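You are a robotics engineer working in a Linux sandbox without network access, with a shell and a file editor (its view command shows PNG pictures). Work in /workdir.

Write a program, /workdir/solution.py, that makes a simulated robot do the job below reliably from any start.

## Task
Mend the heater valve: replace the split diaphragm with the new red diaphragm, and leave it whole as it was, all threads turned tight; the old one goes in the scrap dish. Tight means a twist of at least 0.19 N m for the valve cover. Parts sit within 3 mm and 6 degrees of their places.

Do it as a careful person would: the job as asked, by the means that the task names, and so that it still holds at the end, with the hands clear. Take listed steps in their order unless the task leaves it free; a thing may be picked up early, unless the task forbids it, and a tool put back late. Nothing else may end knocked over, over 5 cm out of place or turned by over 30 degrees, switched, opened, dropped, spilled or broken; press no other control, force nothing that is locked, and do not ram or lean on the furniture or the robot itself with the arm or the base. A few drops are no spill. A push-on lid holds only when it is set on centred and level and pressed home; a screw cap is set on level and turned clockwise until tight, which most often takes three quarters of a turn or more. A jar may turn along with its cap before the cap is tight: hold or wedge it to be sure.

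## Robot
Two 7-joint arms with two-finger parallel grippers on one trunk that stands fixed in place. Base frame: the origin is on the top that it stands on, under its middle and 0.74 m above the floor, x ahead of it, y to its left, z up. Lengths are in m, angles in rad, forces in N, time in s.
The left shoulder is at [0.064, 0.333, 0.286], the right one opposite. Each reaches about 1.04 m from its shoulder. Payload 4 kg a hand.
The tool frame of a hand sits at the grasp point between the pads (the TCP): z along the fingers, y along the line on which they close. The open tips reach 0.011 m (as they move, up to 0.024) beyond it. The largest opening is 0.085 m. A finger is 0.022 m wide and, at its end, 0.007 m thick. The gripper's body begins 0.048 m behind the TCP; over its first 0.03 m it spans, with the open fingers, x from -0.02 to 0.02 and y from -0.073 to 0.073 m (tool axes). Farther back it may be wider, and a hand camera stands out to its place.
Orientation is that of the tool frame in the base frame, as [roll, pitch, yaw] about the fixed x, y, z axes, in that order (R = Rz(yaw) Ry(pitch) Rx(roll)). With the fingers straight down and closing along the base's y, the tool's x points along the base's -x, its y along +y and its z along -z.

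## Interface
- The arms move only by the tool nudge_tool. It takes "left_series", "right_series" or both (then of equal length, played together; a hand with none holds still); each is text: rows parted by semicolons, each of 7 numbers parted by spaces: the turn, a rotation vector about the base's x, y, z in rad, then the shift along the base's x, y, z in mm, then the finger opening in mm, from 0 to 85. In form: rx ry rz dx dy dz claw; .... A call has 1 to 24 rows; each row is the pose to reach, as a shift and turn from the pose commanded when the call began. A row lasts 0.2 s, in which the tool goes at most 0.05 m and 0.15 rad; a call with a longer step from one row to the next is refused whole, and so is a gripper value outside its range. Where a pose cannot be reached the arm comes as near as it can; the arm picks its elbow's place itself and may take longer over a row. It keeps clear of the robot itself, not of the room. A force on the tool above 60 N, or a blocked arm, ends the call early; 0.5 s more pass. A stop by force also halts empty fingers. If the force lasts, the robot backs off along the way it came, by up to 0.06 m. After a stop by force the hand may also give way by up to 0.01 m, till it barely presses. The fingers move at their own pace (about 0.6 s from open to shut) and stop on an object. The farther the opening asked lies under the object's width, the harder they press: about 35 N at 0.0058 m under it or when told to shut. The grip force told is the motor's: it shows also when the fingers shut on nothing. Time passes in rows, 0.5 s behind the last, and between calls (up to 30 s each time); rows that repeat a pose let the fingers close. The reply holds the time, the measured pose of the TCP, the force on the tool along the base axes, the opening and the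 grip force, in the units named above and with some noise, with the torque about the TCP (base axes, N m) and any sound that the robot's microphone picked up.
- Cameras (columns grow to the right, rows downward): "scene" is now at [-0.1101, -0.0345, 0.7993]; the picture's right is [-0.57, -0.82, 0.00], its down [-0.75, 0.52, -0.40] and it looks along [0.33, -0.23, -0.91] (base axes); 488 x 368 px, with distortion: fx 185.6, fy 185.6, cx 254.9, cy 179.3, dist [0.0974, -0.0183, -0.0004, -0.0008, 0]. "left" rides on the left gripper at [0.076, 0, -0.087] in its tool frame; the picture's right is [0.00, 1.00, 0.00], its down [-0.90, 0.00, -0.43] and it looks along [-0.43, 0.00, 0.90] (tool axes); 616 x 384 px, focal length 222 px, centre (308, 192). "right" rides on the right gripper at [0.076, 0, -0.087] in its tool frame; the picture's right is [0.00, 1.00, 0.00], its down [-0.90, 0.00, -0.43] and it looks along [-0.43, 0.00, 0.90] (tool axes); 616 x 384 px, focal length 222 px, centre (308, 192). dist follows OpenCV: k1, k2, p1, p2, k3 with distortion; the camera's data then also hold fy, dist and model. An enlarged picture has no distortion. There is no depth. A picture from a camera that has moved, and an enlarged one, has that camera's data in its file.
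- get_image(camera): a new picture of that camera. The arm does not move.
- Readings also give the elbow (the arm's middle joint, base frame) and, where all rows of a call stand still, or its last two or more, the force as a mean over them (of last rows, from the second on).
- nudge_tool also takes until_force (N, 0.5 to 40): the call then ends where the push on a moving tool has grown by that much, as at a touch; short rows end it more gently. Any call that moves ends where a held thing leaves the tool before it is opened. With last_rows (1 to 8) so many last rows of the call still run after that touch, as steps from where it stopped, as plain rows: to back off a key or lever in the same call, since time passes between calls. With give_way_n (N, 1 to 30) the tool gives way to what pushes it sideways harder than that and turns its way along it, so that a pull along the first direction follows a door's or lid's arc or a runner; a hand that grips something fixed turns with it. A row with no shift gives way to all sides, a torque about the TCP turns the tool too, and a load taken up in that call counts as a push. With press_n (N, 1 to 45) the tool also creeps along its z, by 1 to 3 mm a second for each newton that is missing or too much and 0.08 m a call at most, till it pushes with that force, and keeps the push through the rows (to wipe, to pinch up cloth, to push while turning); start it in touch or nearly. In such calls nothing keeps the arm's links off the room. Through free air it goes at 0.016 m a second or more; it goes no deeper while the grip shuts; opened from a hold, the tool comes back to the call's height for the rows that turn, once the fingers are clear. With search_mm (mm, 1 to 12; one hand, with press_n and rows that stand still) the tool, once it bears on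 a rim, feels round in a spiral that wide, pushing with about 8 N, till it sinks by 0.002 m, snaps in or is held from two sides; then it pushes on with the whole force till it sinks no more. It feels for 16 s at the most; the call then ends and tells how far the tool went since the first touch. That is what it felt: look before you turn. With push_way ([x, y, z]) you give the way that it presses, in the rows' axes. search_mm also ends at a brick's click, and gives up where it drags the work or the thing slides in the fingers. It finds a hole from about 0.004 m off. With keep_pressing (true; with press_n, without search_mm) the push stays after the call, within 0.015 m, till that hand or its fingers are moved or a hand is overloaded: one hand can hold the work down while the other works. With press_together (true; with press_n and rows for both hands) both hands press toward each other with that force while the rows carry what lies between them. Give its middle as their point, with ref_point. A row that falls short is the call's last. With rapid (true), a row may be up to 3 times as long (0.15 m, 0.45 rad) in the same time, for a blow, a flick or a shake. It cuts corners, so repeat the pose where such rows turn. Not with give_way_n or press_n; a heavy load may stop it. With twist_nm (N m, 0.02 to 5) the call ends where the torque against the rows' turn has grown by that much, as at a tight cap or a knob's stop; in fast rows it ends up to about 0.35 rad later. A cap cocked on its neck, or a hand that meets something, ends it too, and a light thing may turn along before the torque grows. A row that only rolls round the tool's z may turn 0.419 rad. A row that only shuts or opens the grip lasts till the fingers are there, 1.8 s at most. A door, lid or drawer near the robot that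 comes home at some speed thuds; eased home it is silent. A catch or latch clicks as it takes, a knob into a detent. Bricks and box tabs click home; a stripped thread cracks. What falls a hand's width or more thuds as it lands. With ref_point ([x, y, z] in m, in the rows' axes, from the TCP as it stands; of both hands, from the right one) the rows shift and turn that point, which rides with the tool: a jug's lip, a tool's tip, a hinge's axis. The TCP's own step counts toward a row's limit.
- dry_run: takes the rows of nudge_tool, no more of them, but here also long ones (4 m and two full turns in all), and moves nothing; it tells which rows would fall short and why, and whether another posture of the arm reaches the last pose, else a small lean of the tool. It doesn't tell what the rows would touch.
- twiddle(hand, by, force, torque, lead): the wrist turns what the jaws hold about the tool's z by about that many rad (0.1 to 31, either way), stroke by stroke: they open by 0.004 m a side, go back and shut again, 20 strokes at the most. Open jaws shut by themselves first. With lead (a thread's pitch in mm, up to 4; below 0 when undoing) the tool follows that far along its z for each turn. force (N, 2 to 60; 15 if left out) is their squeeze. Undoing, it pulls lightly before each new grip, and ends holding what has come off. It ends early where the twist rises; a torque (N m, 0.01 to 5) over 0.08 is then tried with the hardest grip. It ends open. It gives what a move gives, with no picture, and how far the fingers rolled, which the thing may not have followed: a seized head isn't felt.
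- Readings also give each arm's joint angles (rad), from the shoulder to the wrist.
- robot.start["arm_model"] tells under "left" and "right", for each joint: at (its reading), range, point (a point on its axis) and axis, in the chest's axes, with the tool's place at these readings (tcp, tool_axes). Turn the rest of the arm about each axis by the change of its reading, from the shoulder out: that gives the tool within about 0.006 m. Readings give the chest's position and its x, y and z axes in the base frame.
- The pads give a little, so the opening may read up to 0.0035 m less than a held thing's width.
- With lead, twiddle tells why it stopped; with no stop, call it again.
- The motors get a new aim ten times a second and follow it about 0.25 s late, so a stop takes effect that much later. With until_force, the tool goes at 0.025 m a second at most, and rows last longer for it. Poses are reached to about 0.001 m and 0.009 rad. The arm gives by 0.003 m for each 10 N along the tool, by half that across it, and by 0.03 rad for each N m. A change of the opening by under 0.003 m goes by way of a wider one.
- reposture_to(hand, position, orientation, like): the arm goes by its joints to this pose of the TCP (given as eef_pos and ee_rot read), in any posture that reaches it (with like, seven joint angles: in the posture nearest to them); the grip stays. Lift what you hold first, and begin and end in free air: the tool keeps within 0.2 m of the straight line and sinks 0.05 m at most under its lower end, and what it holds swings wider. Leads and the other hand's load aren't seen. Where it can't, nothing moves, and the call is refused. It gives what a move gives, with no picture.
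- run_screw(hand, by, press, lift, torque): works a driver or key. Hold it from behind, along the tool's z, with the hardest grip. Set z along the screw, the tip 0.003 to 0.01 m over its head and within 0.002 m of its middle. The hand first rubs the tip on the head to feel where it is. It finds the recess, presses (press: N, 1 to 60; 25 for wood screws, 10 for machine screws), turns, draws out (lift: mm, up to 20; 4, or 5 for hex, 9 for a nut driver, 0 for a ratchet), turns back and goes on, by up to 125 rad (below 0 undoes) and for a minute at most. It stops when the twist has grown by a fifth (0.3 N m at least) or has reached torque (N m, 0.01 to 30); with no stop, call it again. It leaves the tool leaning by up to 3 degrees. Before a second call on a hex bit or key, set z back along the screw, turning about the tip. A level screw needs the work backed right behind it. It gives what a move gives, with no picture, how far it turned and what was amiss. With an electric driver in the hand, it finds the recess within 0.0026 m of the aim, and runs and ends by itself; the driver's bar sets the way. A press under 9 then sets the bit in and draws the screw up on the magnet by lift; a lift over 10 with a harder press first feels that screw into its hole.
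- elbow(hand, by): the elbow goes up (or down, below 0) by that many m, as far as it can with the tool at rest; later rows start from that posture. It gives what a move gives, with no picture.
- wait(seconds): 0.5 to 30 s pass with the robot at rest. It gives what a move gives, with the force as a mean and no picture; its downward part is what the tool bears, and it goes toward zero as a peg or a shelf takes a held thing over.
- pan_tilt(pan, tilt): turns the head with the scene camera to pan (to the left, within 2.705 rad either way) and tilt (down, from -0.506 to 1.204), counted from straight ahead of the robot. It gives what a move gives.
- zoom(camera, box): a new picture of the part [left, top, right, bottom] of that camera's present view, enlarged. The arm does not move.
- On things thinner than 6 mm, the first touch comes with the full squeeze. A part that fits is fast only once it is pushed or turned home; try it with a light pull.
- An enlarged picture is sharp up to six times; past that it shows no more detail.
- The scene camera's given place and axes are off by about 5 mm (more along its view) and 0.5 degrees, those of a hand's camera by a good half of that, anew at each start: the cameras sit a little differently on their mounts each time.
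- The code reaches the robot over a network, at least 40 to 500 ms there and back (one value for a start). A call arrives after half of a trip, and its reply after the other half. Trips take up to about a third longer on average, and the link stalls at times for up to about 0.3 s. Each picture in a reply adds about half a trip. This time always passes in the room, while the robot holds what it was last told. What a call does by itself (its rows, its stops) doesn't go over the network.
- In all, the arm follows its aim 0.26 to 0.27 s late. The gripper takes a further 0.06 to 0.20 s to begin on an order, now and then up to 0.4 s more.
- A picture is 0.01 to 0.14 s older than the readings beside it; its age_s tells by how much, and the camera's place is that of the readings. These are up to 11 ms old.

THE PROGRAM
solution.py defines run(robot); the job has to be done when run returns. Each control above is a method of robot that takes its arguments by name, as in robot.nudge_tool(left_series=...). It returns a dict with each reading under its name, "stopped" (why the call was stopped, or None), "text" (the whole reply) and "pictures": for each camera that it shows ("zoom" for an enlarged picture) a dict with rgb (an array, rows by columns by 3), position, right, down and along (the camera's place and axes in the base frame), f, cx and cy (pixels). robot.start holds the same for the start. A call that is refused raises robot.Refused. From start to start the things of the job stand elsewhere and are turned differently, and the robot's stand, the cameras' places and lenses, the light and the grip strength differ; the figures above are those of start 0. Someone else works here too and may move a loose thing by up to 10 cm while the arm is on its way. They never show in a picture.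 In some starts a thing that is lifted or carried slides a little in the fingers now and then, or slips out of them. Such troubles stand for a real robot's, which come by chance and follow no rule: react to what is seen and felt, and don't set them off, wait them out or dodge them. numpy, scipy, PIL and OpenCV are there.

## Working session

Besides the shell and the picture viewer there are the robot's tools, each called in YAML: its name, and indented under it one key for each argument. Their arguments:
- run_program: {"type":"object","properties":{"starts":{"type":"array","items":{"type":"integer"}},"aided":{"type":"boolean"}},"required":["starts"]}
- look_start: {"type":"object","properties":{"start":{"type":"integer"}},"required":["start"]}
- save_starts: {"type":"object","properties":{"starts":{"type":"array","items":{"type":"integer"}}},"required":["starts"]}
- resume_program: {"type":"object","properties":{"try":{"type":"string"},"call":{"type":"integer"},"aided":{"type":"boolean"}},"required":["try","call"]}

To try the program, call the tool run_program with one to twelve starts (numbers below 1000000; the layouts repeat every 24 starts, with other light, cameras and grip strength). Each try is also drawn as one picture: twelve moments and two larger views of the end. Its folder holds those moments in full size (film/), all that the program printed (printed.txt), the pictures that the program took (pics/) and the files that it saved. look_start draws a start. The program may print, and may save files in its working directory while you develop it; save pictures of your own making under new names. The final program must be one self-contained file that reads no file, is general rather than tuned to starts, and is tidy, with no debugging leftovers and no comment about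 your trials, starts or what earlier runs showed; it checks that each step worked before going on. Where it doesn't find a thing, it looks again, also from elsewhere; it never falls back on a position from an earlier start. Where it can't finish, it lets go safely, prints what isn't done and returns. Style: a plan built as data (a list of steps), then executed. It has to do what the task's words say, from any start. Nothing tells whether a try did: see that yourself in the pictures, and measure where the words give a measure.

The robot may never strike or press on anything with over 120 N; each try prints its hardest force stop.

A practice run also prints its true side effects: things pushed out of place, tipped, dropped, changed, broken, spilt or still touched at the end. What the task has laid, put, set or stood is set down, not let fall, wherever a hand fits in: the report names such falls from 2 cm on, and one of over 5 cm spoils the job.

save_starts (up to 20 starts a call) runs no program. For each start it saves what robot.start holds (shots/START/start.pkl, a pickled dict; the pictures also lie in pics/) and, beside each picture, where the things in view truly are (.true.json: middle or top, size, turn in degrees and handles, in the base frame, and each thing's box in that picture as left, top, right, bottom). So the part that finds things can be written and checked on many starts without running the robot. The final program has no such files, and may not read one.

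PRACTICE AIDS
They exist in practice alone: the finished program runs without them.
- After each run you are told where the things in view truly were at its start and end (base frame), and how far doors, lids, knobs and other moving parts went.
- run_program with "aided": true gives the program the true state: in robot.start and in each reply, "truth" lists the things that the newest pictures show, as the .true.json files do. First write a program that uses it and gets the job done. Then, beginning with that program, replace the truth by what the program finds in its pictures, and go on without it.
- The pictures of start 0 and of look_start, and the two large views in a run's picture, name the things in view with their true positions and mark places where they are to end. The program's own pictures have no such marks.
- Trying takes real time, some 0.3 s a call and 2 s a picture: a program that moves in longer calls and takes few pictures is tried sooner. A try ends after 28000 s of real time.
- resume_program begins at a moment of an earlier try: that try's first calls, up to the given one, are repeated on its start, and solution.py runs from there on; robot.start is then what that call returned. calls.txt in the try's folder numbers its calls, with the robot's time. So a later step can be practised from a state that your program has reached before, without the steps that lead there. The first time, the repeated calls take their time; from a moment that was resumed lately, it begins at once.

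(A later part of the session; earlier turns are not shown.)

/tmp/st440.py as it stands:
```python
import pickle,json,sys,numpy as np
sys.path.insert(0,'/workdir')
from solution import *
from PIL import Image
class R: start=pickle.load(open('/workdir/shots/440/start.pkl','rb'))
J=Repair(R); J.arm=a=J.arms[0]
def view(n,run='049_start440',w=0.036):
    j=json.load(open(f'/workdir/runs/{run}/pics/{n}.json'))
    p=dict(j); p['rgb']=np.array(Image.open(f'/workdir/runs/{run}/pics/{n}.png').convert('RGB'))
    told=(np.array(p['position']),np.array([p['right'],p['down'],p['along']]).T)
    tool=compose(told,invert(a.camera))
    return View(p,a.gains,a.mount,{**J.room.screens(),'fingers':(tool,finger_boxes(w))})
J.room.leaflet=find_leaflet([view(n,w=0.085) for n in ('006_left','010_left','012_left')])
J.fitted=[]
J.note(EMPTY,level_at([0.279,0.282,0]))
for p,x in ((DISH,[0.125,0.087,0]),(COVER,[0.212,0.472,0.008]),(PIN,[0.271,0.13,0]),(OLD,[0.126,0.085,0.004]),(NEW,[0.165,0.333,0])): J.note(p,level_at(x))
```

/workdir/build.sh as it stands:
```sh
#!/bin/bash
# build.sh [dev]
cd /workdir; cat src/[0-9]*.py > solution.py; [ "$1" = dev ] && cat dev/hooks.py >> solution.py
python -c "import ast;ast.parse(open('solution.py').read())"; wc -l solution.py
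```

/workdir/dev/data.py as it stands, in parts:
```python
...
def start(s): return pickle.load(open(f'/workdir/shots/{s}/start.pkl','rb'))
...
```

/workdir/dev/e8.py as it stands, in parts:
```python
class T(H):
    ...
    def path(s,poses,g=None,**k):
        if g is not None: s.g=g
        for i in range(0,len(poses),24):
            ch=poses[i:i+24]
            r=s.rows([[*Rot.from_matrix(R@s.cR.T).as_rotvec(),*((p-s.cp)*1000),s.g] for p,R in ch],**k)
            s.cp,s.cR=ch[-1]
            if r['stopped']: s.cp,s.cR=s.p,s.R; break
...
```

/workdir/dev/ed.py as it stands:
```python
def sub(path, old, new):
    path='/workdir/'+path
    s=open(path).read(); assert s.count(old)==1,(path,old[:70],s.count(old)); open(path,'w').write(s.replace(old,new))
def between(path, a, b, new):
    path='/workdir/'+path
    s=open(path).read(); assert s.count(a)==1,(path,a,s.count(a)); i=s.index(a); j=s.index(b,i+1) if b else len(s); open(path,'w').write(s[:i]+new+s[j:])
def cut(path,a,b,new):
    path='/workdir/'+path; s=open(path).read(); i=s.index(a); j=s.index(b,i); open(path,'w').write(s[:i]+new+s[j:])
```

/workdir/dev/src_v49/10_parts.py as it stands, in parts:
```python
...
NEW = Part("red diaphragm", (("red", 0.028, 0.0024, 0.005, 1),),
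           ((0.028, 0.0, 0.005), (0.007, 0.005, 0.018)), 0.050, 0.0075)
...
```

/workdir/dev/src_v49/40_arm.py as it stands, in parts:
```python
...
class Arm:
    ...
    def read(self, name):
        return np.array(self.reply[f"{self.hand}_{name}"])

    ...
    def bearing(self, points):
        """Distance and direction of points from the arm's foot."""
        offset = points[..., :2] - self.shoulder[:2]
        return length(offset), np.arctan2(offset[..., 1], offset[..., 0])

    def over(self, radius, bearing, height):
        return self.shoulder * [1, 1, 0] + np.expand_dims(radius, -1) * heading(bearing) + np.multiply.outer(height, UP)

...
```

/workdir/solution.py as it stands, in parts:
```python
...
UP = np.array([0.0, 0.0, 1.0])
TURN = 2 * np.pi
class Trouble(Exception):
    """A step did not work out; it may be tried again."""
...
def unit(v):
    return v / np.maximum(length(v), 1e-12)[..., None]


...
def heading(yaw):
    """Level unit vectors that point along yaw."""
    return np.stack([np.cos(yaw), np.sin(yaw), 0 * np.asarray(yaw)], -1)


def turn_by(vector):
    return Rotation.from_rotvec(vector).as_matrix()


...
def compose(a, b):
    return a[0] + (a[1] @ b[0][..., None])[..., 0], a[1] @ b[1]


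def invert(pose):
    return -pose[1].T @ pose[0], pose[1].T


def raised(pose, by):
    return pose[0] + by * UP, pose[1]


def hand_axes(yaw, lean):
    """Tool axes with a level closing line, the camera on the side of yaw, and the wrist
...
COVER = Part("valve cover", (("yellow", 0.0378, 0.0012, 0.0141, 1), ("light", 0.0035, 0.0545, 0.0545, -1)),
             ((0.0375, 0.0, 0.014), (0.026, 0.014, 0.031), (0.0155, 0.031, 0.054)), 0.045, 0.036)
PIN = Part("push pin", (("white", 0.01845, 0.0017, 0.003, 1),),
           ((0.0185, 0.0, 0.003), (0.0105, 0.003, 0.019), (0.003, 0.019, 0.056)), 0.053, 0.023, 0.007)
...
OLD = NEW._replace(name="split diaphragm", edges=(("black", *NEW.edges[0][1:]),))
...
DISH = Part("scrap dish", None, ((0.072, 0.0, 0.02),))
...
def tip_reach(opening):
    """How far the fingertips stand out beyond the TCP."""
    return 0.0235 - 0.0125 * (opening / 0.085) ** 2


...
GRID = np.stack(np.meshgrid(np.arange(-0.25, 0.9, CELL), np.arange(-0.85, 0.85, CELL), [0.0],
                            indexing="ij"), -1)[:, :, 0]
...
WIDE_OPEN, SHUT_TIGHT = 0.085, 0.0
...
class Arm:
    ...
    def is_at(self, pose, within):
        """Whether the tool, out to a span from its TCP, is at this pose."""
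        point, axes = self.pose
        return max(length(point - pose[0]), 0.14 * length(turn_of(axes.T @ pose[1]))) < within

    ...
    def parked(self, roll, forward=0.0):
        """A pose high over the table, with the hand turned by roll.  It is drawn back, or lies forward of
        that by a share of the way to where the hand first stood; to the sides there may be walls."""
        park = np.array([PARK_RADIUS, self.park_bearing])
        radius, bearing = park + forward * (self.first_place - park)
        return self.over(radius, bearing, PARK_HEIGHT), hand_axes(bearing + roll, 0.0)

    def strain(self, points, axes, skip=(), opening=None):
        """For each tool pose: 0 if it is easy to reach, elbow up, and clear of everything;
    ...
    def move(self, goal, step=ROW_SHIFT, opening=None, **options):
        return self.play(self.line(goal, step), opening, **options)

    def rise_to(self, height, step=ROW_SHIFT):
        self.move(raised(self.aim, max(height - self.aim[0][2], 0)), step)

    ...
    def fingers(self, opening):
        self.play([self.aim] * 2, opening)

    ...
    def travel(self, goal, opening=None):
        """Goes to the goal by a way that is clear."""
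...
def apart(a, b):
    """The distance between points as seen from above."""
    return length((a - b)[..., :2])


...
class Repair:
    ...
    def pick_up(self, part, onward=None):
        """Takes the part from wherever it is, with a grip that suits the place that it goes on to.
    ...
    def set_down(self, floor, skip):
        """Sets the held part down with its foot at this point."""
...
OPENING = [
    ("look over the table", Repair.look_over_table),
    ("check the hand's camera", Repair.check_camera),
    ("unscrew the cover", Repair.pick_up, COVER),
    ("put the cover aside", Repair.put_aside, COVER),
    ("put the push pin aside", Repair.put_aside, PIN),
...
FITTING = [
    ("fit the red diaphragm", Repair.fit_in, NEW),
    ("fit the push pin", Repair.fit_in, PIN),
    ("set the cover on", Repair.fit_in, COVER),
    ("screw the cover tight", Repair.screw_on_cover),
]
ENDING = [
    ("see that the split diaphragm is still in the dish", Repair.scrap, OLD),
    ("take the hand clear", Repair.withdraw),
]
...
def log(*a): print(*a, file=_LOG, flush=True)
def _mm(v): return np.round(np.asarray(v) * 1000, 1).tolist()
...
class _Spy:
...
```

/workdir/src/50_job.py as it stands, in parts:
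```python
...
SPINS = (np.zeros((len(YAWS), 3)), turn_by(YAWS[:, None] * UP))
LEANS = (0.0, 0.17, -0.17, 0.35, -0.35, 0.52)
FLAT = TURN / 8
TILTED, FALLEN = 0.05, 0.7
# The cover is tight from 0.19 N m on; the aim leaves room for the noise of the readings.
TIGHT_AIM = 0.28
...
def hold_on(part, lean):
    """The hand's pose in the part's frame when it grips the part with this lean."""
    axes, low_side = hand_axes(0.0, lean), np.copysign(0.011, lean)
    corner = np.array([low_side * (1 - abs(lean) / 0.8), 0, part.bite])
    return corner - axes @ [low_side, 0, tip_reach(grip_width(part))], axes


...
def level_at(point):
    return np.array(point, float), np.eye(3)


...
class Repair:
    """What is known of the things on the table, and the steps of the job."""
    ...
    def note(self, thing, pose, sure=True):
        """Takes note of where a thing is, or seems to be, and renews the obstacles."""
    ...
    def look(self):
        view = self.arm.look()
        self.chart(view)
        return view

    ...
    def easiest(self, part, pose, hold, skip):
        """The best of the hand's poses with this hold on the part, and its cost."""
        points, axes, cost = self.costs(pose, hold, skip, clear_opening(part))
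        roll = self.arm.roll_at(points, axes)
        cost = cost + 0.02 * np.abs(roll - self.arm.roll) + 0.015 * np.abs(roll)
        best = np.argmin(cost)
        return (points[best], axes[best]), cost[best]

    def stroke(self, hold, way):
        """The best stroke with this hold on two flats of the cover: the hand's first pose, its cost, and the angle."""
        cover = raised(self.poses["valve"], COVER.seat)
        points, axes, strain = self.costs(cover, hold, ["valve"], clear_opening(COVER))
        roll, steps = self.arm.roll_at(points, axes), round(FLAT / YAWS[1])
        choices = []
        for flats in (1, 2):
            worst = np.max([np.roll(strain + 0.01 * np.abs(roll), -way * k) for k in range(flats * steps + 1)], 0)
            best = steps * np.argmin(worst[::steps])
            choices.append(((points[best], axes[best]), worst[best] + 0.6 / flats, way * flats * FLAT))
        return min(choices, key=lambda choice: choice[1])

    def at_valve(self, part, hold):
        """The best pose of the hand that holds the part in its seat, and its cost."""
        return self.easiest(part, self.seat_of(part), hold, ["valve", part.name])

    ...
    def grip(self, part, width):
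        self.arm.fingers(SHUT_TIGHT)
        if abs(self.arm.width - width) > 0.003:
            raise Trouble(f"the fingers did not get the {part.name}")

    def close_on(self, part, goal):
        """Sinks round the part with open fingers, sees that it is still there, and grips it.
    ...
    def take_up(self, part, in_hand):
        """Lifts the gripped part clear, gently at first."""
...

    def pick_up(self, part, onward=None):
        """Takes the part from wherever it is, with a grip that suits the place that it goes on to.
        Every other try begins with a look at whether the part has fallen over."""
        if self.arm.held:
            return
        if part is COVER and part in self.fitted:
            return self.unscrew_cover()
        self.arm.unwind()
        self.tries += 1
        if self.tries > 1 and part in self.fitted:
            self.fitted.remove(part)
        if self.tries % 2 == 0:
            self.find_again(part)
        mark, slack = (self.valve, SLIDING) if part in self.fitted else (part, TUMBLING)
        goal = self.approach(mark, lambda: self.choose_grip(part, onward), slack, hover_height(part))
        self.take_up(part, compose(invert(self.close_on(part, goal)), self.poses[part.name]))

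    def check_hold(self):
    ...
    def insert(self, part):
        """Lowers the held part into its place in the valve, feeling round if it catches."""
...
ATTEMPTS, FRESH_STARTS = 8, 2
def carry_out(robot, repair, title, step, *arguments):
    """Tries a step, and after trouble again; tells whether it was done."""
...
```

View /tmp/m.png

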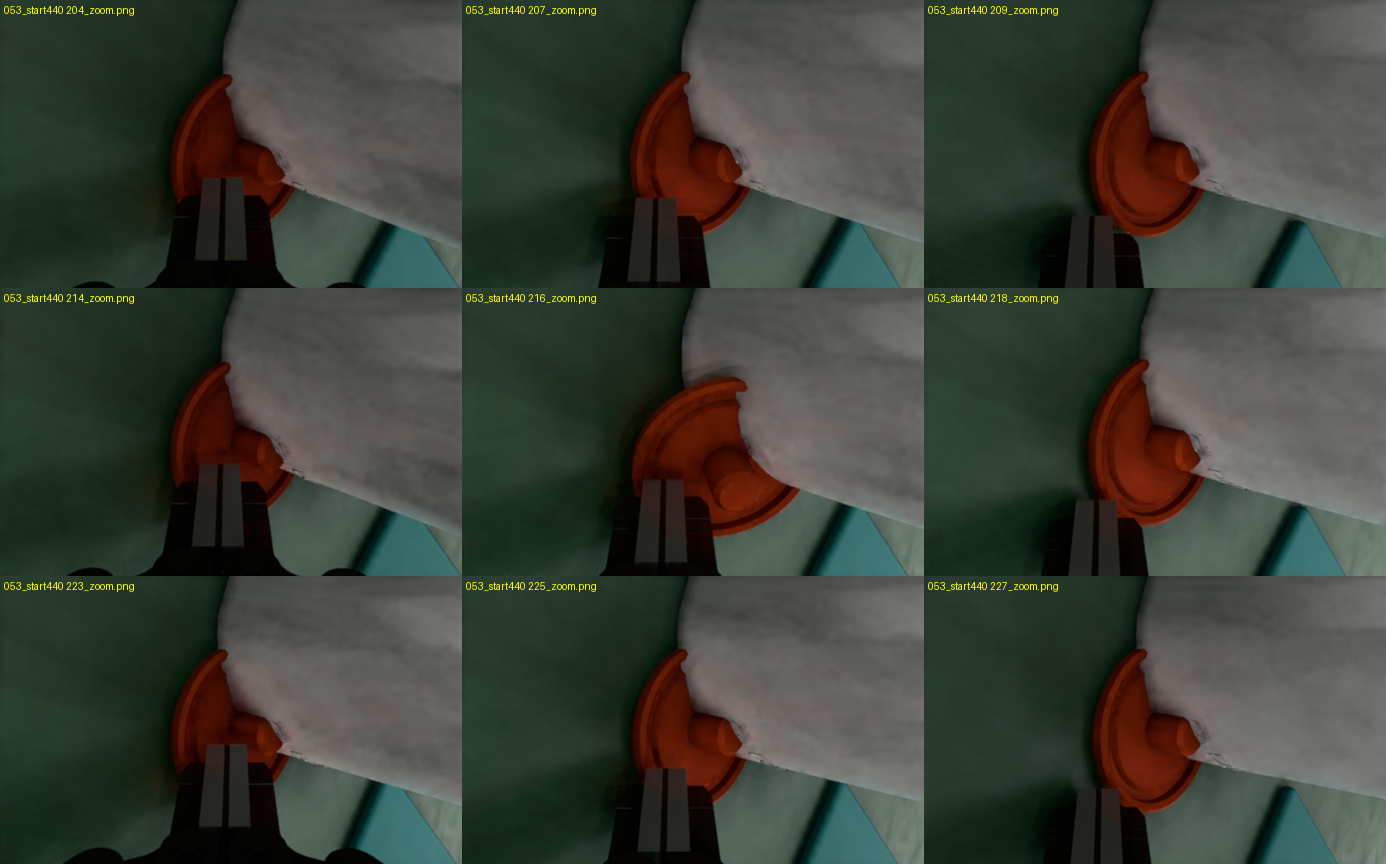

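```bash
cd /workdir && cp dev/src_v49/50_job.py src/50_job.py && python - <<'E'
import sys; sys.path.insert(0,'dev')
from ed import sub
sub('src/50_job.py','''LEANS = (0.0, 0.17, -0.17, 0.35, -0.35, 0.52)
''','''LEANS = (0.0, 0.17, -0.17, 0.35, -0.35, 0.52)
# Close to the arm's own foot the hand gets at a part only with the wrist leaning far out.
CRAMPED_RADIUS, CRAMPED_LEANS = 0.098, (0.58, 0.65, 0.72, 0.8)
''')
sub('src/50_job.py','''        choices = []
        for lean in LEANS:
            hold = hold_on(part, lean)
''','''        choices = []
        for lean in LEANS if self.arm.bearing(self.poses[part.name][0])[0] > CRAMPED_RADIUS else CRAMPED_LEANS:
            hold = hold_on(part, lean)
''')
E
./build.sh; cat > /tmp/t4.py <<'E'
exec(open('/tmp/st440.py').read())
for r in (0.097,0.09,0.08,0.072,0.065):
  o=[]
  for b in (-1.2,-0.8,-0.4,0,0.4,0.8,1.2):
    J.note(NEW,level_at(a.over(r,b,0.0)))
    c=[(J.easiest(NEW,J.poses[NEW.name],hold_on(NEW,l),[NEW.name])[1],J.at_valve(NEW,hold_on(NEW,l))[1],l) for l in CRAMPED_LEANS]
    o.append(np.round(min(c,key=lambda c:c[0]+c[1]+0.4*c[2]),2).tolist())
  print(r,o)
E
python /tmp/t4.py
```

```text
1833 solution.py
0.097 [[0.05, 0.04, 0.65], [0.05, 0.04, 0.65], [0.51, 0.04, 0.58], [0.44, 0.04, 0.58], [0.5, 0.04, 0.58], [0.62, 0.04, 0.8], [0.05, 0.04, 0.65]]
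0.09 [[0.05, 0.04, 0.72], [0.05, 0.04, 0.72], [0.56, 0.04, 0.65], [0.5, 0.04, 0.65], [0.54, 0.04, 0.65], [0.5, 0.04, 0.8], [0.05, 0.04, 0.72]]
0.08 [[0.31, 0.04, 0.8], [0.05, 0.04, 0.8], [0.7, 0.04, 0.8], [0.65, 0.04, 0.8], [0.62, 0.04, 0.72], [0.87, 0.04, 0.72], [0.05, 0.04, 0.8]]
0.072 [[0.69, 0.04, 0.8], [0.41, 0.04, 0.8], [0.9, 0.04, 0.8], [0.67, 0.04, 0.8], [0.82, 0.04, 0.8], [0.77, 0.04, 0.8], [0.41, 0.04, 0.8]]
0.065 [[1.15, 0.04, 0.8], [0.99, 0.04, 0.8], [1.26, 0.04, 0.8], [1.24, 0.04, 0.8], [1.02, 0.04, 0.8], [1.23, 0.04, 0.8], [1.0, 0.04, 0.8]]
```

```bash
cd /workdir && cat > dev/cramp.py <<'E'

# ---- practice only: set each part down close to the arm's own foot before it is fitted
def _shove(self, part):
    global LEANS
    a = self.arm; keep, LEANS = LEANS, (0.8,)
    try: self.pick_up(part)
    finally: LEANS = keep
    r = {NEW.name: 0.076, PIN.name: 0.08, COVER.name: 0.09}[part.name]
    bs = np.linspace(-1.3, 1.3, 27); places = a.over(r, bs, 0.0)
    mat = GRID[self.surface == 0.008]
    cost = [self.easiest(part, level_at(p), invert(a.in_hand), ())[1] + 0.5 * abs(b - a.bearing(self.centre)[1]) + (5 if len(mat) and np.sort(apart(mat, p))[5] < 0.042 else 0) for p, b in zip(places, bs)]
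    k = int(np.argmin(cost)); log('## SHOVE', part.name, _mm(places[k]), cost[k])
    self.set_down(places[k], ())
    a.travel(a.parked(0.0))
    self.note(part, level_at(a.over(r + 0.05, bs[k], 0.0)))
PLAN = OPENING + [('shove', _shove, NEW), FITTING[0], ('shove', _shove, PIN), FITTING[1], ('shove', _shove, COVER)] + FITTING[2:] + ENDING
E
./build.sh dev; cat dev/cramp.py >> solution.py
```

```text
1908 solution.py
```

run_program:
  starts: [32,34,43,44]
  aided: true

```text
start 32: the program ran to its end; ended at 701 s after 475 calls; force stops 0; side effects: none; picture: runs/054_start32/film.png
truly, at the start (base frame, m): heater valve middle [0.279, 0.282, 0.028], turned -90.0 degrees; red diaphragm middle [0.165, 0.333, 0.009], turned 32.0 degrees; push pin middle [0.279, 0.282, 0.081], turned -90.0 degrees; valve cover middle [0.279, 0.282, 0.072], turned -90.0 degrees; scrap top [0.125, 0.087, 0.004], turned -87.0 degrees; heater valve leaflet middle [0.446, 0.207, 0.133], turned -91.0 degrees; scrap dish middle [0.125, 0.087, 0.01], turned -87.0 degrees; repair mat middle [0.188, 0.507, 0.004], turned -99.0 degrees
truly, at the end (base frame, m): heater valve middle [0.279, 0.282, 0.028], turned -90.0 degrees; red diaphragm middle [0.13, 0.3, 0.009], turned -58.0 degrees; push pin middle [0.271, 0.13, 0.028], turned -150.0 degrees; valve cover middle [0.211, 0.47, 0.035], turned -180.0 degrees; split diaphragm middle [0.127, 0.085, 0.013], turned -127.0 degrees; scrap top [0.125, 0.087, 0.004], turned -87.0 degrees; scrap dish middle [0.125, 0.087, 0.01], turned -87.0 degrees; repair mat middle [0.188, 0.507, 0.004], turned -99.0 degrees; heater valve leaflet middle [0.446, 0.207, 0.133], turned -91.0 degrees
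w 2 (left hand): the arm was blocked (arm near the robot's body); the commanded pose is now the measured one)
fit the red diaphragm: the arm did not get there (None)
fit the red diaphragm: the arm did not get there (stopped in row 2 (left hand): the arm was blocked (arm near the robot's body); the commanded pose is now the measured one)
fit the red diaphragm: the arm did not get there (None)
fit the red diaphragm: the arm did not get there (stopped in row 2 (left hand): the arm was blocked (arm near the robot's body); the commanded pose is now the measured one)
fit the red diaphragm: the arm did not get there (None)
fit the red diaphragm: the arm did not get there (stopped in row 2 (left hand): the arm was blocked (arm near the robot's body); the commanded pose is now the measured one)
fit the red diaphragm: the arm did not get there (None)
fit the red diaphragm: the fingers met something on the way to the red diaphragm
fit the red diaphragm: the arm did not get there (None)
fit the red diaphragm: the arm did not get there (stopped in row 2 (left hand): the arm was blocked (arm near the robot's body); the commanded pose is now the measured one)
fit the red diaphragm: the arm did not get there (None)
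fit the red diaphragm: the fingers did not get the red diaphragm
fit the red diaphragm: the arm did not get there (None)
fit the red diaphragm: the arm did not get there (stopped in row 2 (left hand): the arm was blocked (arm near the robot's body); the commanded pose is now the measured one)
fit the red diaphragm: the arm did not get there (None)
fit the red diaphragm: the arm did not get there (stopped in row 2 (left hand): the arm was blocked (arm near the robot's body); the commanded pose is now the measured one)
fit the red diaphragm: the arm did not get there (None)
fit the red diaphragm: the arm did not get there (stopped in row 2 (left hand): the arm was blocked (arm near the robot's body); the commanded pose is now the measured one)
fit the red diaphragm: the arm did not get there (None)
fit the red diaphragm: the fingers met something on the way to the red diaphragm
fit the red diaphragm: the arm did not get there (None)
fit the red diaphragm: the arm did not get there (stopped in row 2 (left hand): the arm was blocked (arm near the robot's body); the commanded pose is now the measured one)
Not done: fit the red diaphragm; fit the push pin; set the cover on; screw the cover tight; see that the split diaphragm is still in the dish; take the hand clear

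start 34: the program ran to its end; ended at 738 s after 367 calls; force stops 0; side effects: none; picture: runs/054_start34/film.png
truly, at the start (base frame, m): heater valve middle [0.286, 0.266, 0.028], turned -173.0 degrees; red diaphragm middle [0.247, 0.064, 0.009], turned -65.0 degrees; push pin middle [0.286, 0.266, 0.081], turned -173.0 degrees; valve cover middle [0.286, 0.266, 0.072], turned -173.0 degrees; scrap top [0.131, 0.139, 0.004], turned 171.0 degrees; heater valve leaflet middle [0.323, -0.098, 0.133], turned 177.0 degrees; repair mat middle [0.575, 0.171, 0.004], turned 151.0 degrees; scrap dish middle [0.131, 0.139, 0.01], turned 171.0 degrees
truly, at the end (base frame, m): heater valve middle [0.286, 0.266, 0.028], turned -173.0 degrees; red diaphragm middle [0.286, 0.266, 0.059], turned -103.0 degrees; push pin middle [0.388, 0.091, 0.028], turned -143.0 degrees; valve cover middle [0.449, 0.309, 0.027], turned 60.0 degrees; split diaphragm middle [0.132, 0.138, 0.013], turned 96.0 degrees; scrap top [0.13, 0.139, 0.004], turned 171.0 degrees; heater valve leaflet middle [0.323, -0.098, 0.133], turned 177.0 degrees; repair mat middle [0.575, 0.171, 0.004], turned 151.0 degrees; scrap dish middle [0.13, 0.139, 0.01], turned 171.0 degrees
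fit the red diaphragm: the arm did not get there (None)
shove: the push pin sat askew in the fingers
shove: the push pin sat askew in the fingers
shove: the push pin is not between the fingers
shove: the push pin sat askew in the fingers
shove: the push pin sat askew in the fingers
shove: the push pin sat askew in the fingers
shove: the push pin sat askew in the fingers
shove: the push pin sat askew in the fingers
Not done: shove; fit the push pin; shove; set the cover on; screw the cover tight; see that the split diaphragm is still in the dish; take the hand clear

start 43: the program ran to its end; ended at 836 s after 464 calls; force stops 0; side effects: none; picture: runs/054_start43/film.png
truly, at the start (base frame, m): heater valve middle [0.247, -0.363, 0.028], turned -105.0 degrees; red diaphragm middle [0.401, -0.276, 0.009], turned 150.0 degrees; valve cover middle [0.247, -0.363, 0.072], turned -105.0 degrees; scrap top [0.384, -0.491, 0.004], turned -68.0 degrees; scrap dish middle [0.384, -0.491, 0.01], turned -68.0 degrees; heater valve leaflet middle [0.452, -0.087, 0.133], turned -47.0 degrees
truly, at the end (base frame, m): heater valve middle [0.247, -0.363, 0.028], turned -104.0 degrees; red diaphragm middle [0.247, -0.363, 0.059], turned -165.0 degrees; push pin middle [0.247, -0.363, 0.081], turned -172.0 degrees; valve cover middle [0.29, -0.211, 0.027], turned 158.0 degrees; split diaphragm middle [0.387, -0.49, 0.013], turned -119.0 degrees; heater valve leaflet middle [0.452, -0.087, 0.133], turned -47.0 degrees; repair mat middle [0.132, -0.138, 0.004], turned -25.0 degrees; scrap dish middle [0.384, -0.491, 0.01], turned -68.0 degrees
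fit the red diaphragm: the arm did not get there (None)
fit the red diaphragm: the arm did not get there (stopped in row 2 (right hand): the arm was blocked (arm near the robot's body); the commanded pose is now the measured one)
fit the red diaphragm: the arm did not get there (None)
fit the red diaphragm: the arm did not get there (stopped in row 2 (right hand): the arm was blocked (arm near the robot's body); the commanded pose is now the measured one)
fit the red diaphragm: the arm did not get there (None)
fit the push pin: the fingers did not get the push pin
fit the push pin: the push pin sat askew in the fingers
shove: the valve cover is not between the fingers
shove: the valve cover is not between the fingers
shove: the valve cover is not between the fingers
shove: the valve cover is not between the fingers
shove: the valve cover is not between the fingers
shove: the valve cover is not between the fingers
shove: the valve cover is not between the fingers
shove: the valve cover is not between the fingers
Not done: shove; set the cover on; screw the cover tight; see that the split diaphragm is still in the dish; take the hand clear

start 44: the program ran to its end; ended at 745 s after 446 calls; force stops 0; side effects: none; picture: runs/054_start44/film.png
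truly, at the start (base frame, m): heater valve middle [0.315, 0.245, 0.028], turned 137.0 degrees; red diaphragm middle [0.267, 0.119, 0.009], turned 108.0 degrees; push pin middle [0.315, 0.245, 0.081], turned 137.0 degrees; valve cover middle [0.315, 0.245, 0.072], turned 137.0 degrees; scrap top [0.134, 0.156, 0.004], turned -178.0 degrees; heater valve leaflet middle [0.366, -0.109, 0.133], turned 178.0 degrees; scrap dish middle [0.134, 0.156, 0.01], turned -178.0 degrees; repair mat middle [0.558, 0.254, 0.004], turned 178.0 degrees
truly, at the end (base frame, m): heater valve middle [0.315, 0.245, 0.028], turned 137.0 degrees; red diaphragm middle [0.137, 0.314, 0.009], turned -103.0 degrees; push pin middle [0.411, 0.35, 0.028], turned 160.0 degrees; valve cover middle [0.41, 0.09, 0.027], turned -15.0 degrees; split diaphragm middle [0.133, 0.153, 0.013], turned 85.0 degrees; scrap top [0.134, 0.156, 0.004], turned -178.0 degrees; scrap dish middle [0.134, 0.156, 0.01], turned -178.0 degrees; heater valve leaflet middle [0.366, -0.109, 0.133], turned 178.0 degrees; repair mat middle [0.558, 0.254, 0.004], turned 178.0 degrees
diaphragm: the arm did not get there (None)
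fit the red diaphragm: the fingers met something on the way to the red diaphragm
fit the red diaphragm: the arm did not get there (None)
fit the red diaphragm: the arm did not get there (stopped in row 2 (left hand): the arm was blocked (arm near the robot's body); the commanded pose is now the measured one)
fit the red diaphragm: the arm did not get there (None)
fit the red diaphragm: the fingers did not get the red diaphragm
fit the red diaphragm: the arm did not get there (None)
fit the red diaphragm: the arm did not get there (stopped in row 13 (left hand): the arm was blocked (arm near the robot's body); the commanded pose is now the measured one)
fit the red diaphragm: the arm did not get there (None)
fit the red diaphragm: the arm did not get there (stopped in row 2 (left hand): the arm was blocked (arm near the robot's body); the commanded pose is now the measured one)
fit the red diaphragm: the arm did not get there (None)
fit the red diaphragm: the arm did not get there (stopped in row 2 (left hand): the arm was blocked (arm near the robot's body); the commanded pose is now the measured one)
fit the red diaphragm: the arm did not get there (None)
fit the red diaphragm: the fingers did not get the red diaphragm
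fit the red diaphragm: the arm did not get there (None)
fit the red diaphragm: the arm did not get there (stopped in row 2 (left hand): the arm was blocked (arm near the robot's body); the commanded pose is now the measured one)
fit the red diaphragm: the arm did not get there (None)
fit the red diaphragm: the arm did not get there (stopped in row 2 (left hand): the arm was blocked (arm near the robot's body); the commanded pose is now the measured one)
fit the red diaphragm: the arm did not get there (None)
fit the red diaphragm: the arm did not get there (stopped in row 2 (left hand): the arm was blocked (arm near the robot's body); the commanded pose is now the measured one)
fit the red diaphragm: the arm did not get there (None)
fit the red diaphragm: the arm did not get there (stopped in row 2 (left hand): the arm was blocked (arm near the robot's body); the commanded pose is now the measured one)
fit the red diaphragm: the arm did not get there (None)
fit the red diaphragm: the fingers met something on the way to the red diaphragm
Not done: fit the red diaphragm; fit the push pin; set the cover on; screw the cover tight; see that the split diaphragm is still in the dish; take the hand clear
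```

```bash
cd /workdir && for s in 44 34; do f=runs/054_start$s/log.txt; n=$(grep -n "== fit the red" $f | head -1 | cut -d: -f1); sed -n "$n,$((n+42))p" $f | sed -E 's/ M\[[^]]*\]//' | cut -c1-220; echo; done
```

```text
== fit the red diaphragm
  145 nudge l x23  t305.6 p[188.4, 306.6, 72.6] y22 l30.0 F[-0.2, -0.5, -0.1]  w0.0357 g0.0 q[0.1, 0.5, 0.4, 2.4, -0.4, 0.8, 0.2] 
  146 zoom left
    fit red diaphragm  q0.00 at[183.5, 305.0, 0.0] tilt0.0 err[46.5, -9.0, 0.0] T0 
    spot red diaphragm -> [138.0, 314.0, 4.0] 0.1s
    fit red diaphragm  q1.00 at[136.1, 313.5, -0.4] tilt1.2 err[-0.9, -0.5, -0.4] T0 
  147 nudge l x3  t307.3 p[167.6, 326.1, 71.8] y23 l45.9 F[-0.3, 0.2, 0.3]  w0.0357 g0.0 q[0.0, 0.8, 0.4, 2.3, -0.3, 1.0, 0.3] 
  148 zoom left
    fit red diaphragm  q1.00 at[135.6, 313.6, -0.2] tilt1.6 err[-1.4, -0.4, -0.2] T0 
  149 nudge l x2  t308.7 p[150.4, 318.3, 71.2] y23 l45.8 F[-0.1, 0.0, 0.1]  w0.0357 g0.1 q[0.0, 0.7, 0.3, 2.3, -0.3, 0.9, 0.3] 
  150 nudge l x1  t309.6 p[150.6, 318.4, 71.1] y23 l45.8 F[0.1, -0.4, 0.5]  w0.0357 g0.0 q[0.0, 0.7, 0.3, 2.3, -0.3, 0.9, 0.3] 
!! Trouble('the arm did not get there (None)') ['fit_in', 'pick_up', 'close_on', 'travel']
  151 nudge l x2  t311.5 p[150.6, 318.4, 71.0] y23 l45.9 F[-0.5, -0.4, 0.7]  w0.0536 g0.1 q[0.0, 0.7, 0.3, 2.3, -0.3, 0.9, 0.3] 
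  152 nudge l x10  t314.2 p[150.0, 318.7, 170.9] y23 l45.7 F[0.5, -0.1, 0.2]  w0.0536 g0.1 q[0.1, 0.4, 0.4, 2.3, -0.2, 1.3, 0.1] 
== fit the red diaphragm
  153 nudge l x10  t317.0 p[139.9, 434.4, 181.6] y88 l28.8 F[0.0, -0.4, 0.9]  w0.0854 g0.2 q[-0.5, 0.2, 0.9, 2.3, -0.2, 1.2, 0.0] 
  154 get_image left
  155 nudge l x15  t321.1 p[254.2, 287.2, 181.8] y-12 l28.6 F[0.8, -0.5, 1.3]  w0.0854 g0.0 q[0.4, 0.3, 0.2, 2.1, -0.1, 1.2, 0.1] 
  156 get_image left
  157 nudge l x13  t324.8 p[118.5, 194.0, 181.9] y-99 l28.8 F[-0.5, 0.3, 0.6]  w0.0854 g0.1 q[1.1, 0.2, -0.4, 2.2, 0.2, 1.2, 0.1] 
  158 get_image left
    solid red diaphragm s0.90 at[135.3, 314.0, 0.3] axis[-0.05 -0.    1.  ] tilt3 mid[134.8, 314.0, 9.3] T[0.137, 0.314, 0.009] 0 0s
  159 nudge l x11  t328.5 p[166.8, 287.9, 111.0] y-41 l29.0 F[-0.2, 0.1, -0.4]  w0.0854 g0.0 q[0.6, 0.4, 0.1, 2.4, 0.1, 0.8, 0.1] 
  160 zoom left
  161 nudge l x5  t330.6 p[175.3, 305.9, 111.6] y-12 l28.8 F[-1.1, 0.3, 0.4]  w0.0854 g0.1 q[0.4, 0.4, 0.2, 2.4, -0.1, 0.9, 0.1] 
  162 zoom left
  163 nudge l x5  t332.6 p[175.0, 325.6, 112.7] y17 l28.5 F[0.2, -0.4, 0.8]  w0.0854 g0.1 q[0.1, 0.4, 0.4, 2.4, -0.2, 0.9, 0.1] 
  164 zoom left
    solid red diaphragm s0.97 at[136.0, 314.1, 0.3] axis[-0.04 -0.01  1.  ] tilt2 mid[135.6, 314.0, 9.3] T[0.137, 0.314, 0.009] 0 0s
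  165 nudge l x5  t334.9 p[167.0, 327.3, 72.8] y23 l46.0 F[1.2, -0.1, -0.1]  w0.0854 g0.0 q[-0.0, 0.7, 0.3, 2.3, -0.3, 1.0, 0.2] 
  166 zoom left
    fit red diaphragm  q1.00 at[135.8, 313.6, -0.2] tilt1.6 err[-1.2, -0.4, -0.2] T0 
  167 nudge l x2  t336.9 p[147.8, 317.8, 73.3] y22 l45.9 F[0.7, -0.6, -0.1]  w0.0365 g0.1 q[-0.0, 0.7, 0.3, 2.4, -0.3, 0.9, 0.3] 
  168 nudge l x1  t337.8 p[146.3, 318.2, 73.2] y22 l45.9 F[-1.4, 0.0, 0.2]  w0.0365 g0.0 q[-0.0, 0.7, 0.3, 2.4, -0.3, 0.9, 0.3] 
  169 nudge l x9 {'until_force': 8} t338.6 p[146.9, 318.0, 73.0] y22 l45.9 F[-0.4, -0.3, -0.2]  w0.0365 g0.2 q[-0.0, 0.7, 0.3, 2.4, -0.3, 0.9, 0.3] STOP stopped in row 1 (left hand): the arm was blocked (arm near the rob
!! Trouble('the fingers met something on the way to the red diaphragm') ['fit_in', 'pick_up', 'close_on']
  170 nudge l x2  t339.9 p[146.9, 318.0, 73.0] y22 l45.9 F[0.7, -0.3, 0.5]  w0.0535 g0.0 q[-0.0, 0.7, 0.3, 2.4, -0.3, 0.9, 0.3] 
  171 nudge l x10  t341.4 p[147.4, 318.4, 108.8] y22 l45.8 F[0.4, 0.5, -0.2]  w0.0535 g0.0 q[0.0, 0.6, 0.4, 2.3, -0.3, 1.0, 0.2] 
== fit the red diaphragm
  172 nudge l x3  t342.8 p[166.6, 326.4, 71.4] y22 l46.1 F[0.4, 0.5, 1.2]  w0.0535 g0.0 q[-0.0, 0.8, 0.3, 2.3, -0.3, 1.0, 0.2] 
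  173 zoom left
    fit red diaphragm  q1.00 at[135.7, 313.6, -0.3] tilt1.7 err[-1.3, -0.4, -0.3] T0 
  174 nudge l x2  t344.2 p[151.6, 320.0, 71.4] y23 l45.9 F[-0.5, 0.1, 0.9]  w0.0365 g0.1 q[-0.0, 0.7, 0.3, 2.3, -0.3, 0.9, 0.3] 

== fit the red diaphragm
  151 nudge l x23  t320.2 p[191.4, 316.8, 74.1] y15 l30.1 F[-0.6, 0.1, -0.1]  w0.0364 g0.0 q[0.1, 0.5, 0.3, 2.4, -0.3, 0.8, 0.2] 
  152 nudge l x1  t321.1 p[190.6, 318.9, 74.3] y15 l29.5 F[0.1, -0.7, 0.1]  w0.0364 g0.0 q[0.1, 0.5, 0.3, 2.4, -0.3, 0.8, 0.2] 
  153 zoom left
    fit red diaphragm  q0.00 at[185.3, 317.3, 0.0] tilt0.0 err[48.3, -2.7, 0.0] T0 
    spot red diaphragm -> [142.0, 322.0, 4.0] 0.1s
    fit red diaphragm  q1.00 at[137.3, 319.3, -0.6] tilt1.5 err[0.3, -0.7, -0.6] T0 
  154 nudge l x4  t323.2 p[166.5, 336.6, 71.5] y30 l45.5 F[0.0, -0.1, -0.8]  w0.0364 g0.1 q[-0.1, 0.7, 0.3, 2.3, -0.3, 1.0, 0.3] 
  155 zoom left
    fit red diaphragm  q1.00 at[137.5, 319.5, -0.3] tilt1.3 err[0.5, -0.5, -0.3] T0 
  156 nudge l x2  t324.7 p[151.9, 327.9, 71.8] y30 l45.5 F[-0.8, -0.9, -0.3]  w0.0364 g0.1 q[-0.1, 0.7, 0.3, 2.3, -0.3, 0.9, 0.3] 
  157 nudge l x1  t325.7 p[150.7, 328.3, 71.8] y30 l45.5 F[-0.3, 0.4, 0.2]  w0.0364 g0.1 q[-0.1, 0.7, 0.3, 2.4, -0.3, 0.9, 0.3] 
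!! Trouble('the arm did not get there (None)') ['fit_in', 'pick_up', 'close_on', 'travel']
  158 nudge l x2  t327.0 p[150.7, 328.3, 71.8] y30 l45.5 F[0.1, 0.2, 0.4]  w0.0532 g0.0 q[-0.1, 0.7, 0.3, 2.4, -0.3, 0.9, 0.3] 
  159 nudge l x10  t330.2 p[151.3, 327.2, 164.5] y30 l45.4 F[0.8, 0.6, -0.1]  w0.0532 g0.0 q[-0.2, 0.4, 0.3, 2.3, -0.2, 1.2, 0.0] 
== fit the red diaphragm
  160 nudge l x12  t333.5 p[102.5, 436.0, 180.1] y107 l28.8 F[1.1, 0.1, -0.3]  w0.0849 g0.1 q[-0.9, 0.2, 0.8, 2.4, -0.2, 1.2, -0.0] 
  161 get_image left
  162 nudge l x15  t337.7 p[256.9, 333.4, 181.8] y6 l28.9 F[0.1, 0.2, -0.2]  w0.0849 g0.0 q[0.0, 0.3, 0.1, 2.1, -0.0, 1.2, 0.0] 
  163 get_image left
  164 nudge l x15  t341.9 p[129.2, 198.6, 181.6] y-94 l29.1 F[-0.1, 0.1, -0.1]  w0.0849 g0.1 q[0.9, 0.3, -0.6, 2.2, 0.2, 1.2, 0.0] 
  165 get_image left
    solid red diaphragm s0.91 at[136.7, 319.9, 0.2] axis[-0.03 -0.02  1.  ] tilt2 mid[136.4, 319.8, 9.2] T[0.137, 0.32, 0.009] 0 0s
  166 nudge l x11  t345.9 p[169.2, 294.8, 112.8] y-36 l28.9 F[-0.2, 0.9, -0.7]  w0.0849 g0.1 q[0.4, 0.4, -0.1, 2.4, 0.1, 0.9, -0.0] 
  167 nudge l x1  t346.8 p[170.5, 295.1, 110.6] y-36 l28.8 F[0.1, 0.6, 0.0]  w0.0849 g0.2 q[0.4, 0.4, -0.1, 2.4, 0.1, 0.9, -0.0] 
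  168 zoom left
  169 nudge l x5  t349.0 p[179.6, 314.2, 109.9] y-7 l28.7 F[-0.2, 0.0, 0.5]  w0.0849 g0.1 q[0.1, 0.4, -0.0, 2.4, 0.0, 0.9, -0.0] 
  170 nudge l x1  t349.9 p[177.8, 314.0, 110.7] y-8 l28.6 F[0.4, 0.4, -0.1]  w0.0849 g0.1 q[0.1, 0.4, -0.0, 2.4, 0.0, 0.9, 0.0] 
  171 zoom left
  172 nudge l x5  t352.1 p[176.0, 334.2, 111.0] y21 l28.6 F[0.9, 0.4, 1.3]  w0.0849 g0.1 q[-0.1, 0.4, 0.1, 2.4, -0.1, 0.9, 0.0] 
  173 zoom left
    solid red diaphragm s0.97 at[136.7, 319.7, 0.2] axis[-0.04  0.02  1.  ] tilt2 mid[136.4, 319.8, 9.2] T[0.137, 0.32, 0.009] 0 0s
  174 nudge l x5  t354.5 p[165.5, 335.4, 71.6] y30 l45.9 F[0.1, -0.8, 0.0]  w0.0849 g0.1 q[-0.2, 0.7, 0.2, 2.3, -0.2, 0.9, 0.1] 
  175 zoom left
    fit red diaphragm  q1.00 at[137.6, 319.4, -0.3] tilt1.3 err[0.6, -0.6, -0.3] T0 
  176 nudge l x1  t356.4 p[149.9, 326.3, 72.5] y30 l45.7 F[-0.2, -0.4, 0.1]  w0.0363 g0.1 q[-0.2, 0.7, 0.2, 2.4, -0.2, 0.9, 0.1] 
  177 nudge l x1  t357.4 p[149.8, 326.3, 72.5] y30 l45.7 F[-0.3, 0.9, -0.4]  w0.0363 g0.0 q[-0.2, 0.7, 0.2, 2.4, -0.2, 0.9, 0.1] 
  178 nudge l x9 {'until_force': 8} t359.9 p[149.6, 326.8, 30.3] y30 l45.8 F[-0.3, -0.6, 0.2]  w0.0363 g0.1 q[-0.3, 0.9, 0.1, 2.3, -0.3, 0.8, 0.2] 
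  179 zoom left
    fit red diaphragm  q0.83 at[139.1, 320.4, -0.3] tilt0.0 err[2.1, 0.4, -0.3] T0 
  180 nudge l x1  t361.2 p[151.9, 327.7, 30.5] y30 l45.7 F[0.7, 0.0, 0.4]  w0.0363 g0.0 q[-0.3, 0.9, 0.1, 2.3, -0.3, 0.8, 0.2] 
  181 nudge l x2  t362.8 p[151.8, 327.6, 30.5] y30 l45.7 F[-0.3, -1.2, -0.5]  w0.0134 g37.0 q[-0.3, 0.9, 0.1, 2.3, -0.3, 0.8, 0.2] 
  182 nudge l x6 {'until_force': 9} t364.7 p[152.9, 328.8, 42.2] y30 l45.6 F[0.0, -0.2, -0.4]  w0.0134 g36.4 q[-0.3, 0.8, 0.1, 2.3, -0.3, 0.8, 0.2] 
```

```bash
cd /workdir && cp dev/src_v49/50_job.py src/50_job.py && python - <<'E'
import sys; sys.path.insert(0,'dev')
from ed import sub
sub('src/50_job.py','''FLAT = TURN / 8
''','''# Nearer than this to the axis of the arm's own foot, the hand can't grip.
LEAST_REACH = 0.098
FLAT = TURN / 8
''')
sub('src/50_job.py','''        self.take_up(part, compose(invert(self.close_on(part, goal)), self.poses[part.name]))
''','''        if self.arm.bearing(self.poses[part.name][0])[0] < LEAST_REACH:
            self.push_clear(part)
            raise Trouble(f"the {part.name} lay too near the arm's foot")
        self.take_up(part, compose(invert(self.close_on(part, goal)), self.poses[part.name]))
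''')
sub('src/50_job.py','''    def pick_up(self, part, onward=None):
''','''    def push_clear(self, part):
        """Pushes a part past the arm's foot, with an upright side of the shut fingers, till it is within reach."""
        arm, place, size, choices = self.arm, self.poses[part.name][0], part.posts[0][0], []
        radius, bearing = arm.bearing(place)
        for angle in np.outer((1, -1), (1.0, 1.2, 1.4, 1.6)).ravel():
            way = heading(bearing + angle)
            far = np.sqrt((LEAST_REACH + 0.017) ** 2 - (radius * np.sin(angle)) ** 2) - radius * np.cos(angle)
            onward = self.easiest(part, level_at(place + far * way), hold_on(part, LEANS[-1]), [part.name])[1]
            onward += 2 * (self.surface[apart(GRID, place + far * way) < size] > place[2] + 0.004).any()
            for lean, spin in product(np.linspace(0.5, 0.9, 5), (-TURN / 4, 0, TURN / 4)):
                upright = hand_axes(bearing + angle - np.copysign(TURN / 4, angle), lean)
                below, ahead = (0.007, 0.011) if spin else (0.011, 0.007)
                point = place - (size + ahead + 0.004) * way - upright @ [below, 0, tip_reach(SHUT_TIGHT)]
                points, axes = point + np.array([0.03 * UP, 0 * way, far * way]), upright @ turn_by(spin * UP)
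                cost = arm.strain(points, axes, [part.name], SHUT_TIGHT).max() + 0.3 * abs(angle) + onward
                choices.append((cost, (point, axes), far * way))
        _, goal, shift = min(choices, key=lambda choice: choice[0])
        arm.fingers(SHUT_TIGHT)
        arm.travel(raised(goal, 0.03))
        if not arm.move(raised(goal, -0.008), step=0.002, until_force=3) or not arm.is_at(goal, 0.005):
            raise Trouble(f"the fingers did not get beside the {part.name}")
        arm.move(raised(arm.pose, 0.001))
        arm.move((arm.aim[0] + shift, arm.aim[1]), step=0.004, until_force=5)
        arm.move((arm.aim[0] - 0.01 * unit(shift) + 0.01 * UP, arm.aim[1]))
        arm.rise_to(0.1, step=0.01)
        self.note(part, level_at(place + shift))
        self.tries = 0

    def pick_up(self, part, onward=None):
''')
E
./build.sh; awk 'length>120' solution.py
cat > dev/resume.py <<'E'

# ---- practice only: go on from a moment of an earlier try
import pickle as _pk
def run(robot):
    now = robot.start
    spy = _Spy(robot); spy.start = _pk.load(open(f'/workdir/shots/{_START}/start.pkl', 'rb'))
    J = Repair(spy); J.arm = a = J.arms[_HAND]
    for x in J.arms: x.reply = now; x.aim = x.pose
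    a.opening = a.width
    J.fitted = list(_FITTED)
    x, y, yaw = _LEAF; axes = turn_by(np.radians(yaw) * UP); J.room.leaflet = (np.array([x, y, 0]) - axes @ [0, 0.098, 0], axes)
    J.note(J.valve, level_at(_VALVE))
    for p, x in _THINGS: J.note(p, level_at(x))
    J.look()
    global ATTEMPTS; ATTEMPTS = 4
    for s in _STEPS: carry_out(spy, J, *s)
E
cat > /tmp/cfg32.py <<'E'
_START, _HAND, _FITTED, _LEAF, _VALVE = 32, 0, [], (0.446, 0.207, -91), [0.279, 0.282, 0]
_THINGS = ((DISH, [0.125, 0.087, 0]), (COVER, [0.212, 0.472, 0.008]), (PIN, [0.271, 0.13, 0]), (OLD, [0.126, 0.085, 0.004]), (NEW, [0.165, 0.333, 0]))
_STEPS = FITTING[:1]
E
./build.sh dev; cat dev/resume.py /tmp/cfg32.py >> solution.py; grep -n -B2 "== fit the red" runs/054_start32/log.txt | head -3 | cut -c1-150;  grep -n -B2 "== fit the red\|== fit the push" runs/054_start43/log.txt | cut -c1-150 | grep -v "!!" | head -40
```

```text
1864 solution.py
1939 solution.py
197-  146 nudge l x5  t282.9 p[137.8, 294.1, 40.9] y-52 l43.5 F[0.1, -0.4, -0.4] M[0.01, -0.02, -0.02]  w0.0355 g0.2 q[0.6, 0.8, -0.2, 2.4, 0.3, 0.8, 
198-  147 nudge l x13  t286.2 p[374.5, 483.9, 379.7] y26 l-0.1 F[1.1, -1.2, 0.6] M[0.04, 0.0, 0.0]  w0.0355 g0.2 q[-0.3, 0.1, 0.2, 1.5, -0.0, 1.5, 0.0
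199:== fit the red diaphragm
201-  150 nudge r x1  t311.8 p[158.4, -379.2, 42.5] y-50 l36.1 F[0.6, -0.3, -0.3] M[0.0, -0.02, -0.01]  w0.0356 g0.0 q[-0.5, 0.7, 0.3, 2.4, -0.4, 0.7,
202-  151 nudge r x11  t314.8 p[383.8, -459.5, 378.9] y-22 l0.3 F[1.3, -1.1, -0.2] M[-0.01, 0.06, 0.02]  w0.0356 g0.0 q[-0.2, 0.1, 0.2, 1.5, -0.0, 1.5
203:== fit the red diaphragm
--
217-  160 nudge r x2  t328.2 p[136.4, -378.4, 82.5] y-60 l41.1 F[-1.1, 0.6, -0.3] M[-0.01, 0.02, -0.02]  w0.0536 g0.1 q[-0.7, 0.6, 0.3, 2.4, -0.3, 0.9
218-  161 nudge r x9  t329.2 p[136.5, -378.5, 87.6] y-60 l41.0 F[1.0, 0.3, 0.8] M[-0.02, 0.01, 0.05]  w0.0536 g0.0 q[-0.7, 0.6, 0.3, 2.4, -0.3, 0.9, 0
219:== fit the red diaphragm
--
244-  182 nudge r x2  t361.1 p[139.8, -384.0, 86.5] y-60 l41.0 F[0.7, 0.0, -0.5] M[0.0, -0.01, 0.0]  w0.0534 g0.0 q[-0.7, 0.6, 0.3, 2.4, -0.3, 0.9, 0.
245-  183 nudge r x9  t363.7 p[140.5, -384.3, 170.0] y-60 l40.9 F[0.4, 0.1, 0.1] M[0.03, 0.0, -0.01]  w0.0534 g0.1 q[-0.6, 0.4, 0.3, 2.3, -0.2, 1.2, 0
246:== fit the red diaphragm
--
254-  189 nudge r x2  t370.0 p[136.5, -378.8, 82.9] y-60 l40.8 F[0.2, 0.3, 0.7] M[-0.03, -0.03, 0.0]  w0.0536 g0.1 q[-0.7, 0.6, 0.3, 2.4, -0.3, 0.9, 0
255-  190 nudge r x9  t371.4 p[136.4, -378.8, 107.2] y-60 l40.7 F[-0.5, -0.1, -0.4] M[-0.01, -0.01, -0.02]  w0.0536 g0.1 q[-0.7, 0.5, 0.3, 2.4, -0.2, 
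256:== fit the red diaphragm
--
280-  210 nudge r x2  t402.1 p[138.7, -382.0, 84.8] y-60 l41.4 F[0.2, 0.1, -0.5] M[-0.01, 0.0, 0.01]  w0.0535 g0.0 q[-0.7, 0.6, 0.3, 2.4, -0.3, 0.9, 0
281-  211 nudge r x9  t404.7 p[138.4, -382.7, 170.3] y-60 l41.3 F[0.4, -0.9, -0.3] M[-0.01, -0.03, 0.0]  w0.0535 g0.2 q[-0.7, 0.4, 0.3, 2.3, -0.2, 1.2
282:== fit the red diaphragm
--
290-  217 nudge r x2  t412.4 p[132.7, -388.5, 72.2] y-83 l45.8 F[-0.2, -0.9, 0.3] M[0.01, -0.03, 0.02]  w0.0537 g0.1 q[-1.0, 0.7, 0.4, 2.4, -0.4, 0.9,
291-  218 nudge r x10  t413.3 p[132.6, -388.6, 77.7] y-83 l45.8 F[-0.4, 0.2, -0.6] M[0.02, 0.0, 0.0]  w0.0537 g0.2 q[-1.0, 0.7, 0.4, 2.4, -0.4, 0.9, 0
292:== fit the red diaphragm
--
374-  271 nudge r x23  t500.7 p[385.8, -459.9, 378.9] y-22 l0.1 F[-0.5, 0.6, 0.4] M[0.03, 0.0, -0.01]  w0.0279 g0.0 q[-0.3, 0.1, 0.1, 1.5, -0.0, 1.5, 
375-  272 nudge r x1  t501.7 p[383.5, -461.6, 379.9] y-22 l-0.0 F[0.4, -0.3, 0.2] M[0.0, 0.01, -0.06]  w0.0279 g0.0 q[-0.3, 0.1, 0.1, 1.5, -0.0, 1.5, 
376:== fit the push pin
--
395-  285 nudge r x2  t519.2 p[119.6, -394.6, 109.7] y-68 l45.7 F[-0.1, 0.0, 0.6] M[0.0, 0.01, 0.03]  w0.0537 g0.0 q[-0.8, 0.6, 0.3, 2.3, -0.2, 1.0, 0
396-  286 nudge r x13  t522.5 p[120.0, -395.9, 232.9] y-68 l45.6 F[-0.3, 0.9, -0.8] M[0.01, 0.04, 0.03]  w0.0537 g0.1 q[-0.8, 0.3, 0.4, 2.2, -0.1, 1.5
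397:== fit the push pin
--
455-  320 nudge r x2  t590.2 p[176.6, -183.8, 119.3] y53 l45.7 F[0.1, 0.7, -0.1] M[0.0, 0.02, 0.0]  w0.0526 g0.1 q[0.7, 0.7, -0.3, 2.0, 0.1, 1.3, -0.2
456-  321 nudge r x6  t592.2 p[176.1, -183.4, 170.7] y53 l45.6 F[-0.7, 0.6, 0.2] M[-0.03, 0.0, -0.02]  w0.0526 g0.1 q[0.7, 0.6, -0.3, 1.9, 0.1, 1.4, -
457:== fit the push pin
```

save_starts:
  starts: [32,43,44]

```text
shots/32: start.pkl, pics/000_scene.true.json, pics/000_right.true.json, pics/000_left.true.json
shots/43: start.pkl, pics/000_scene.true.json, pics/000_right.true.json, pics/000_left.true.json
shots/44: start.pkl, pics/000_scene.true.json, pics/000_right.true.json, pics/000_left.true.json
```

```bash
cd /workdir && grep -E " 286\.[0-9] s" runs/054_start32/calls.txt; grep -E " (314\.[0-9]|501\.[0-9]) s" runs/054_start43/calls.txt; grep -B1 "== fit the red" runs/054_start44/log.txt | head -1 | cut -c1-60
```

```text
147 286.2 s nudge_tool
151 314.8 s nudge_tool
272 501.7 s nudge_tool
  144 nudge l x11  t300.2 p[377.8, 480.3, 380.5] y25 l0.1 F[
```

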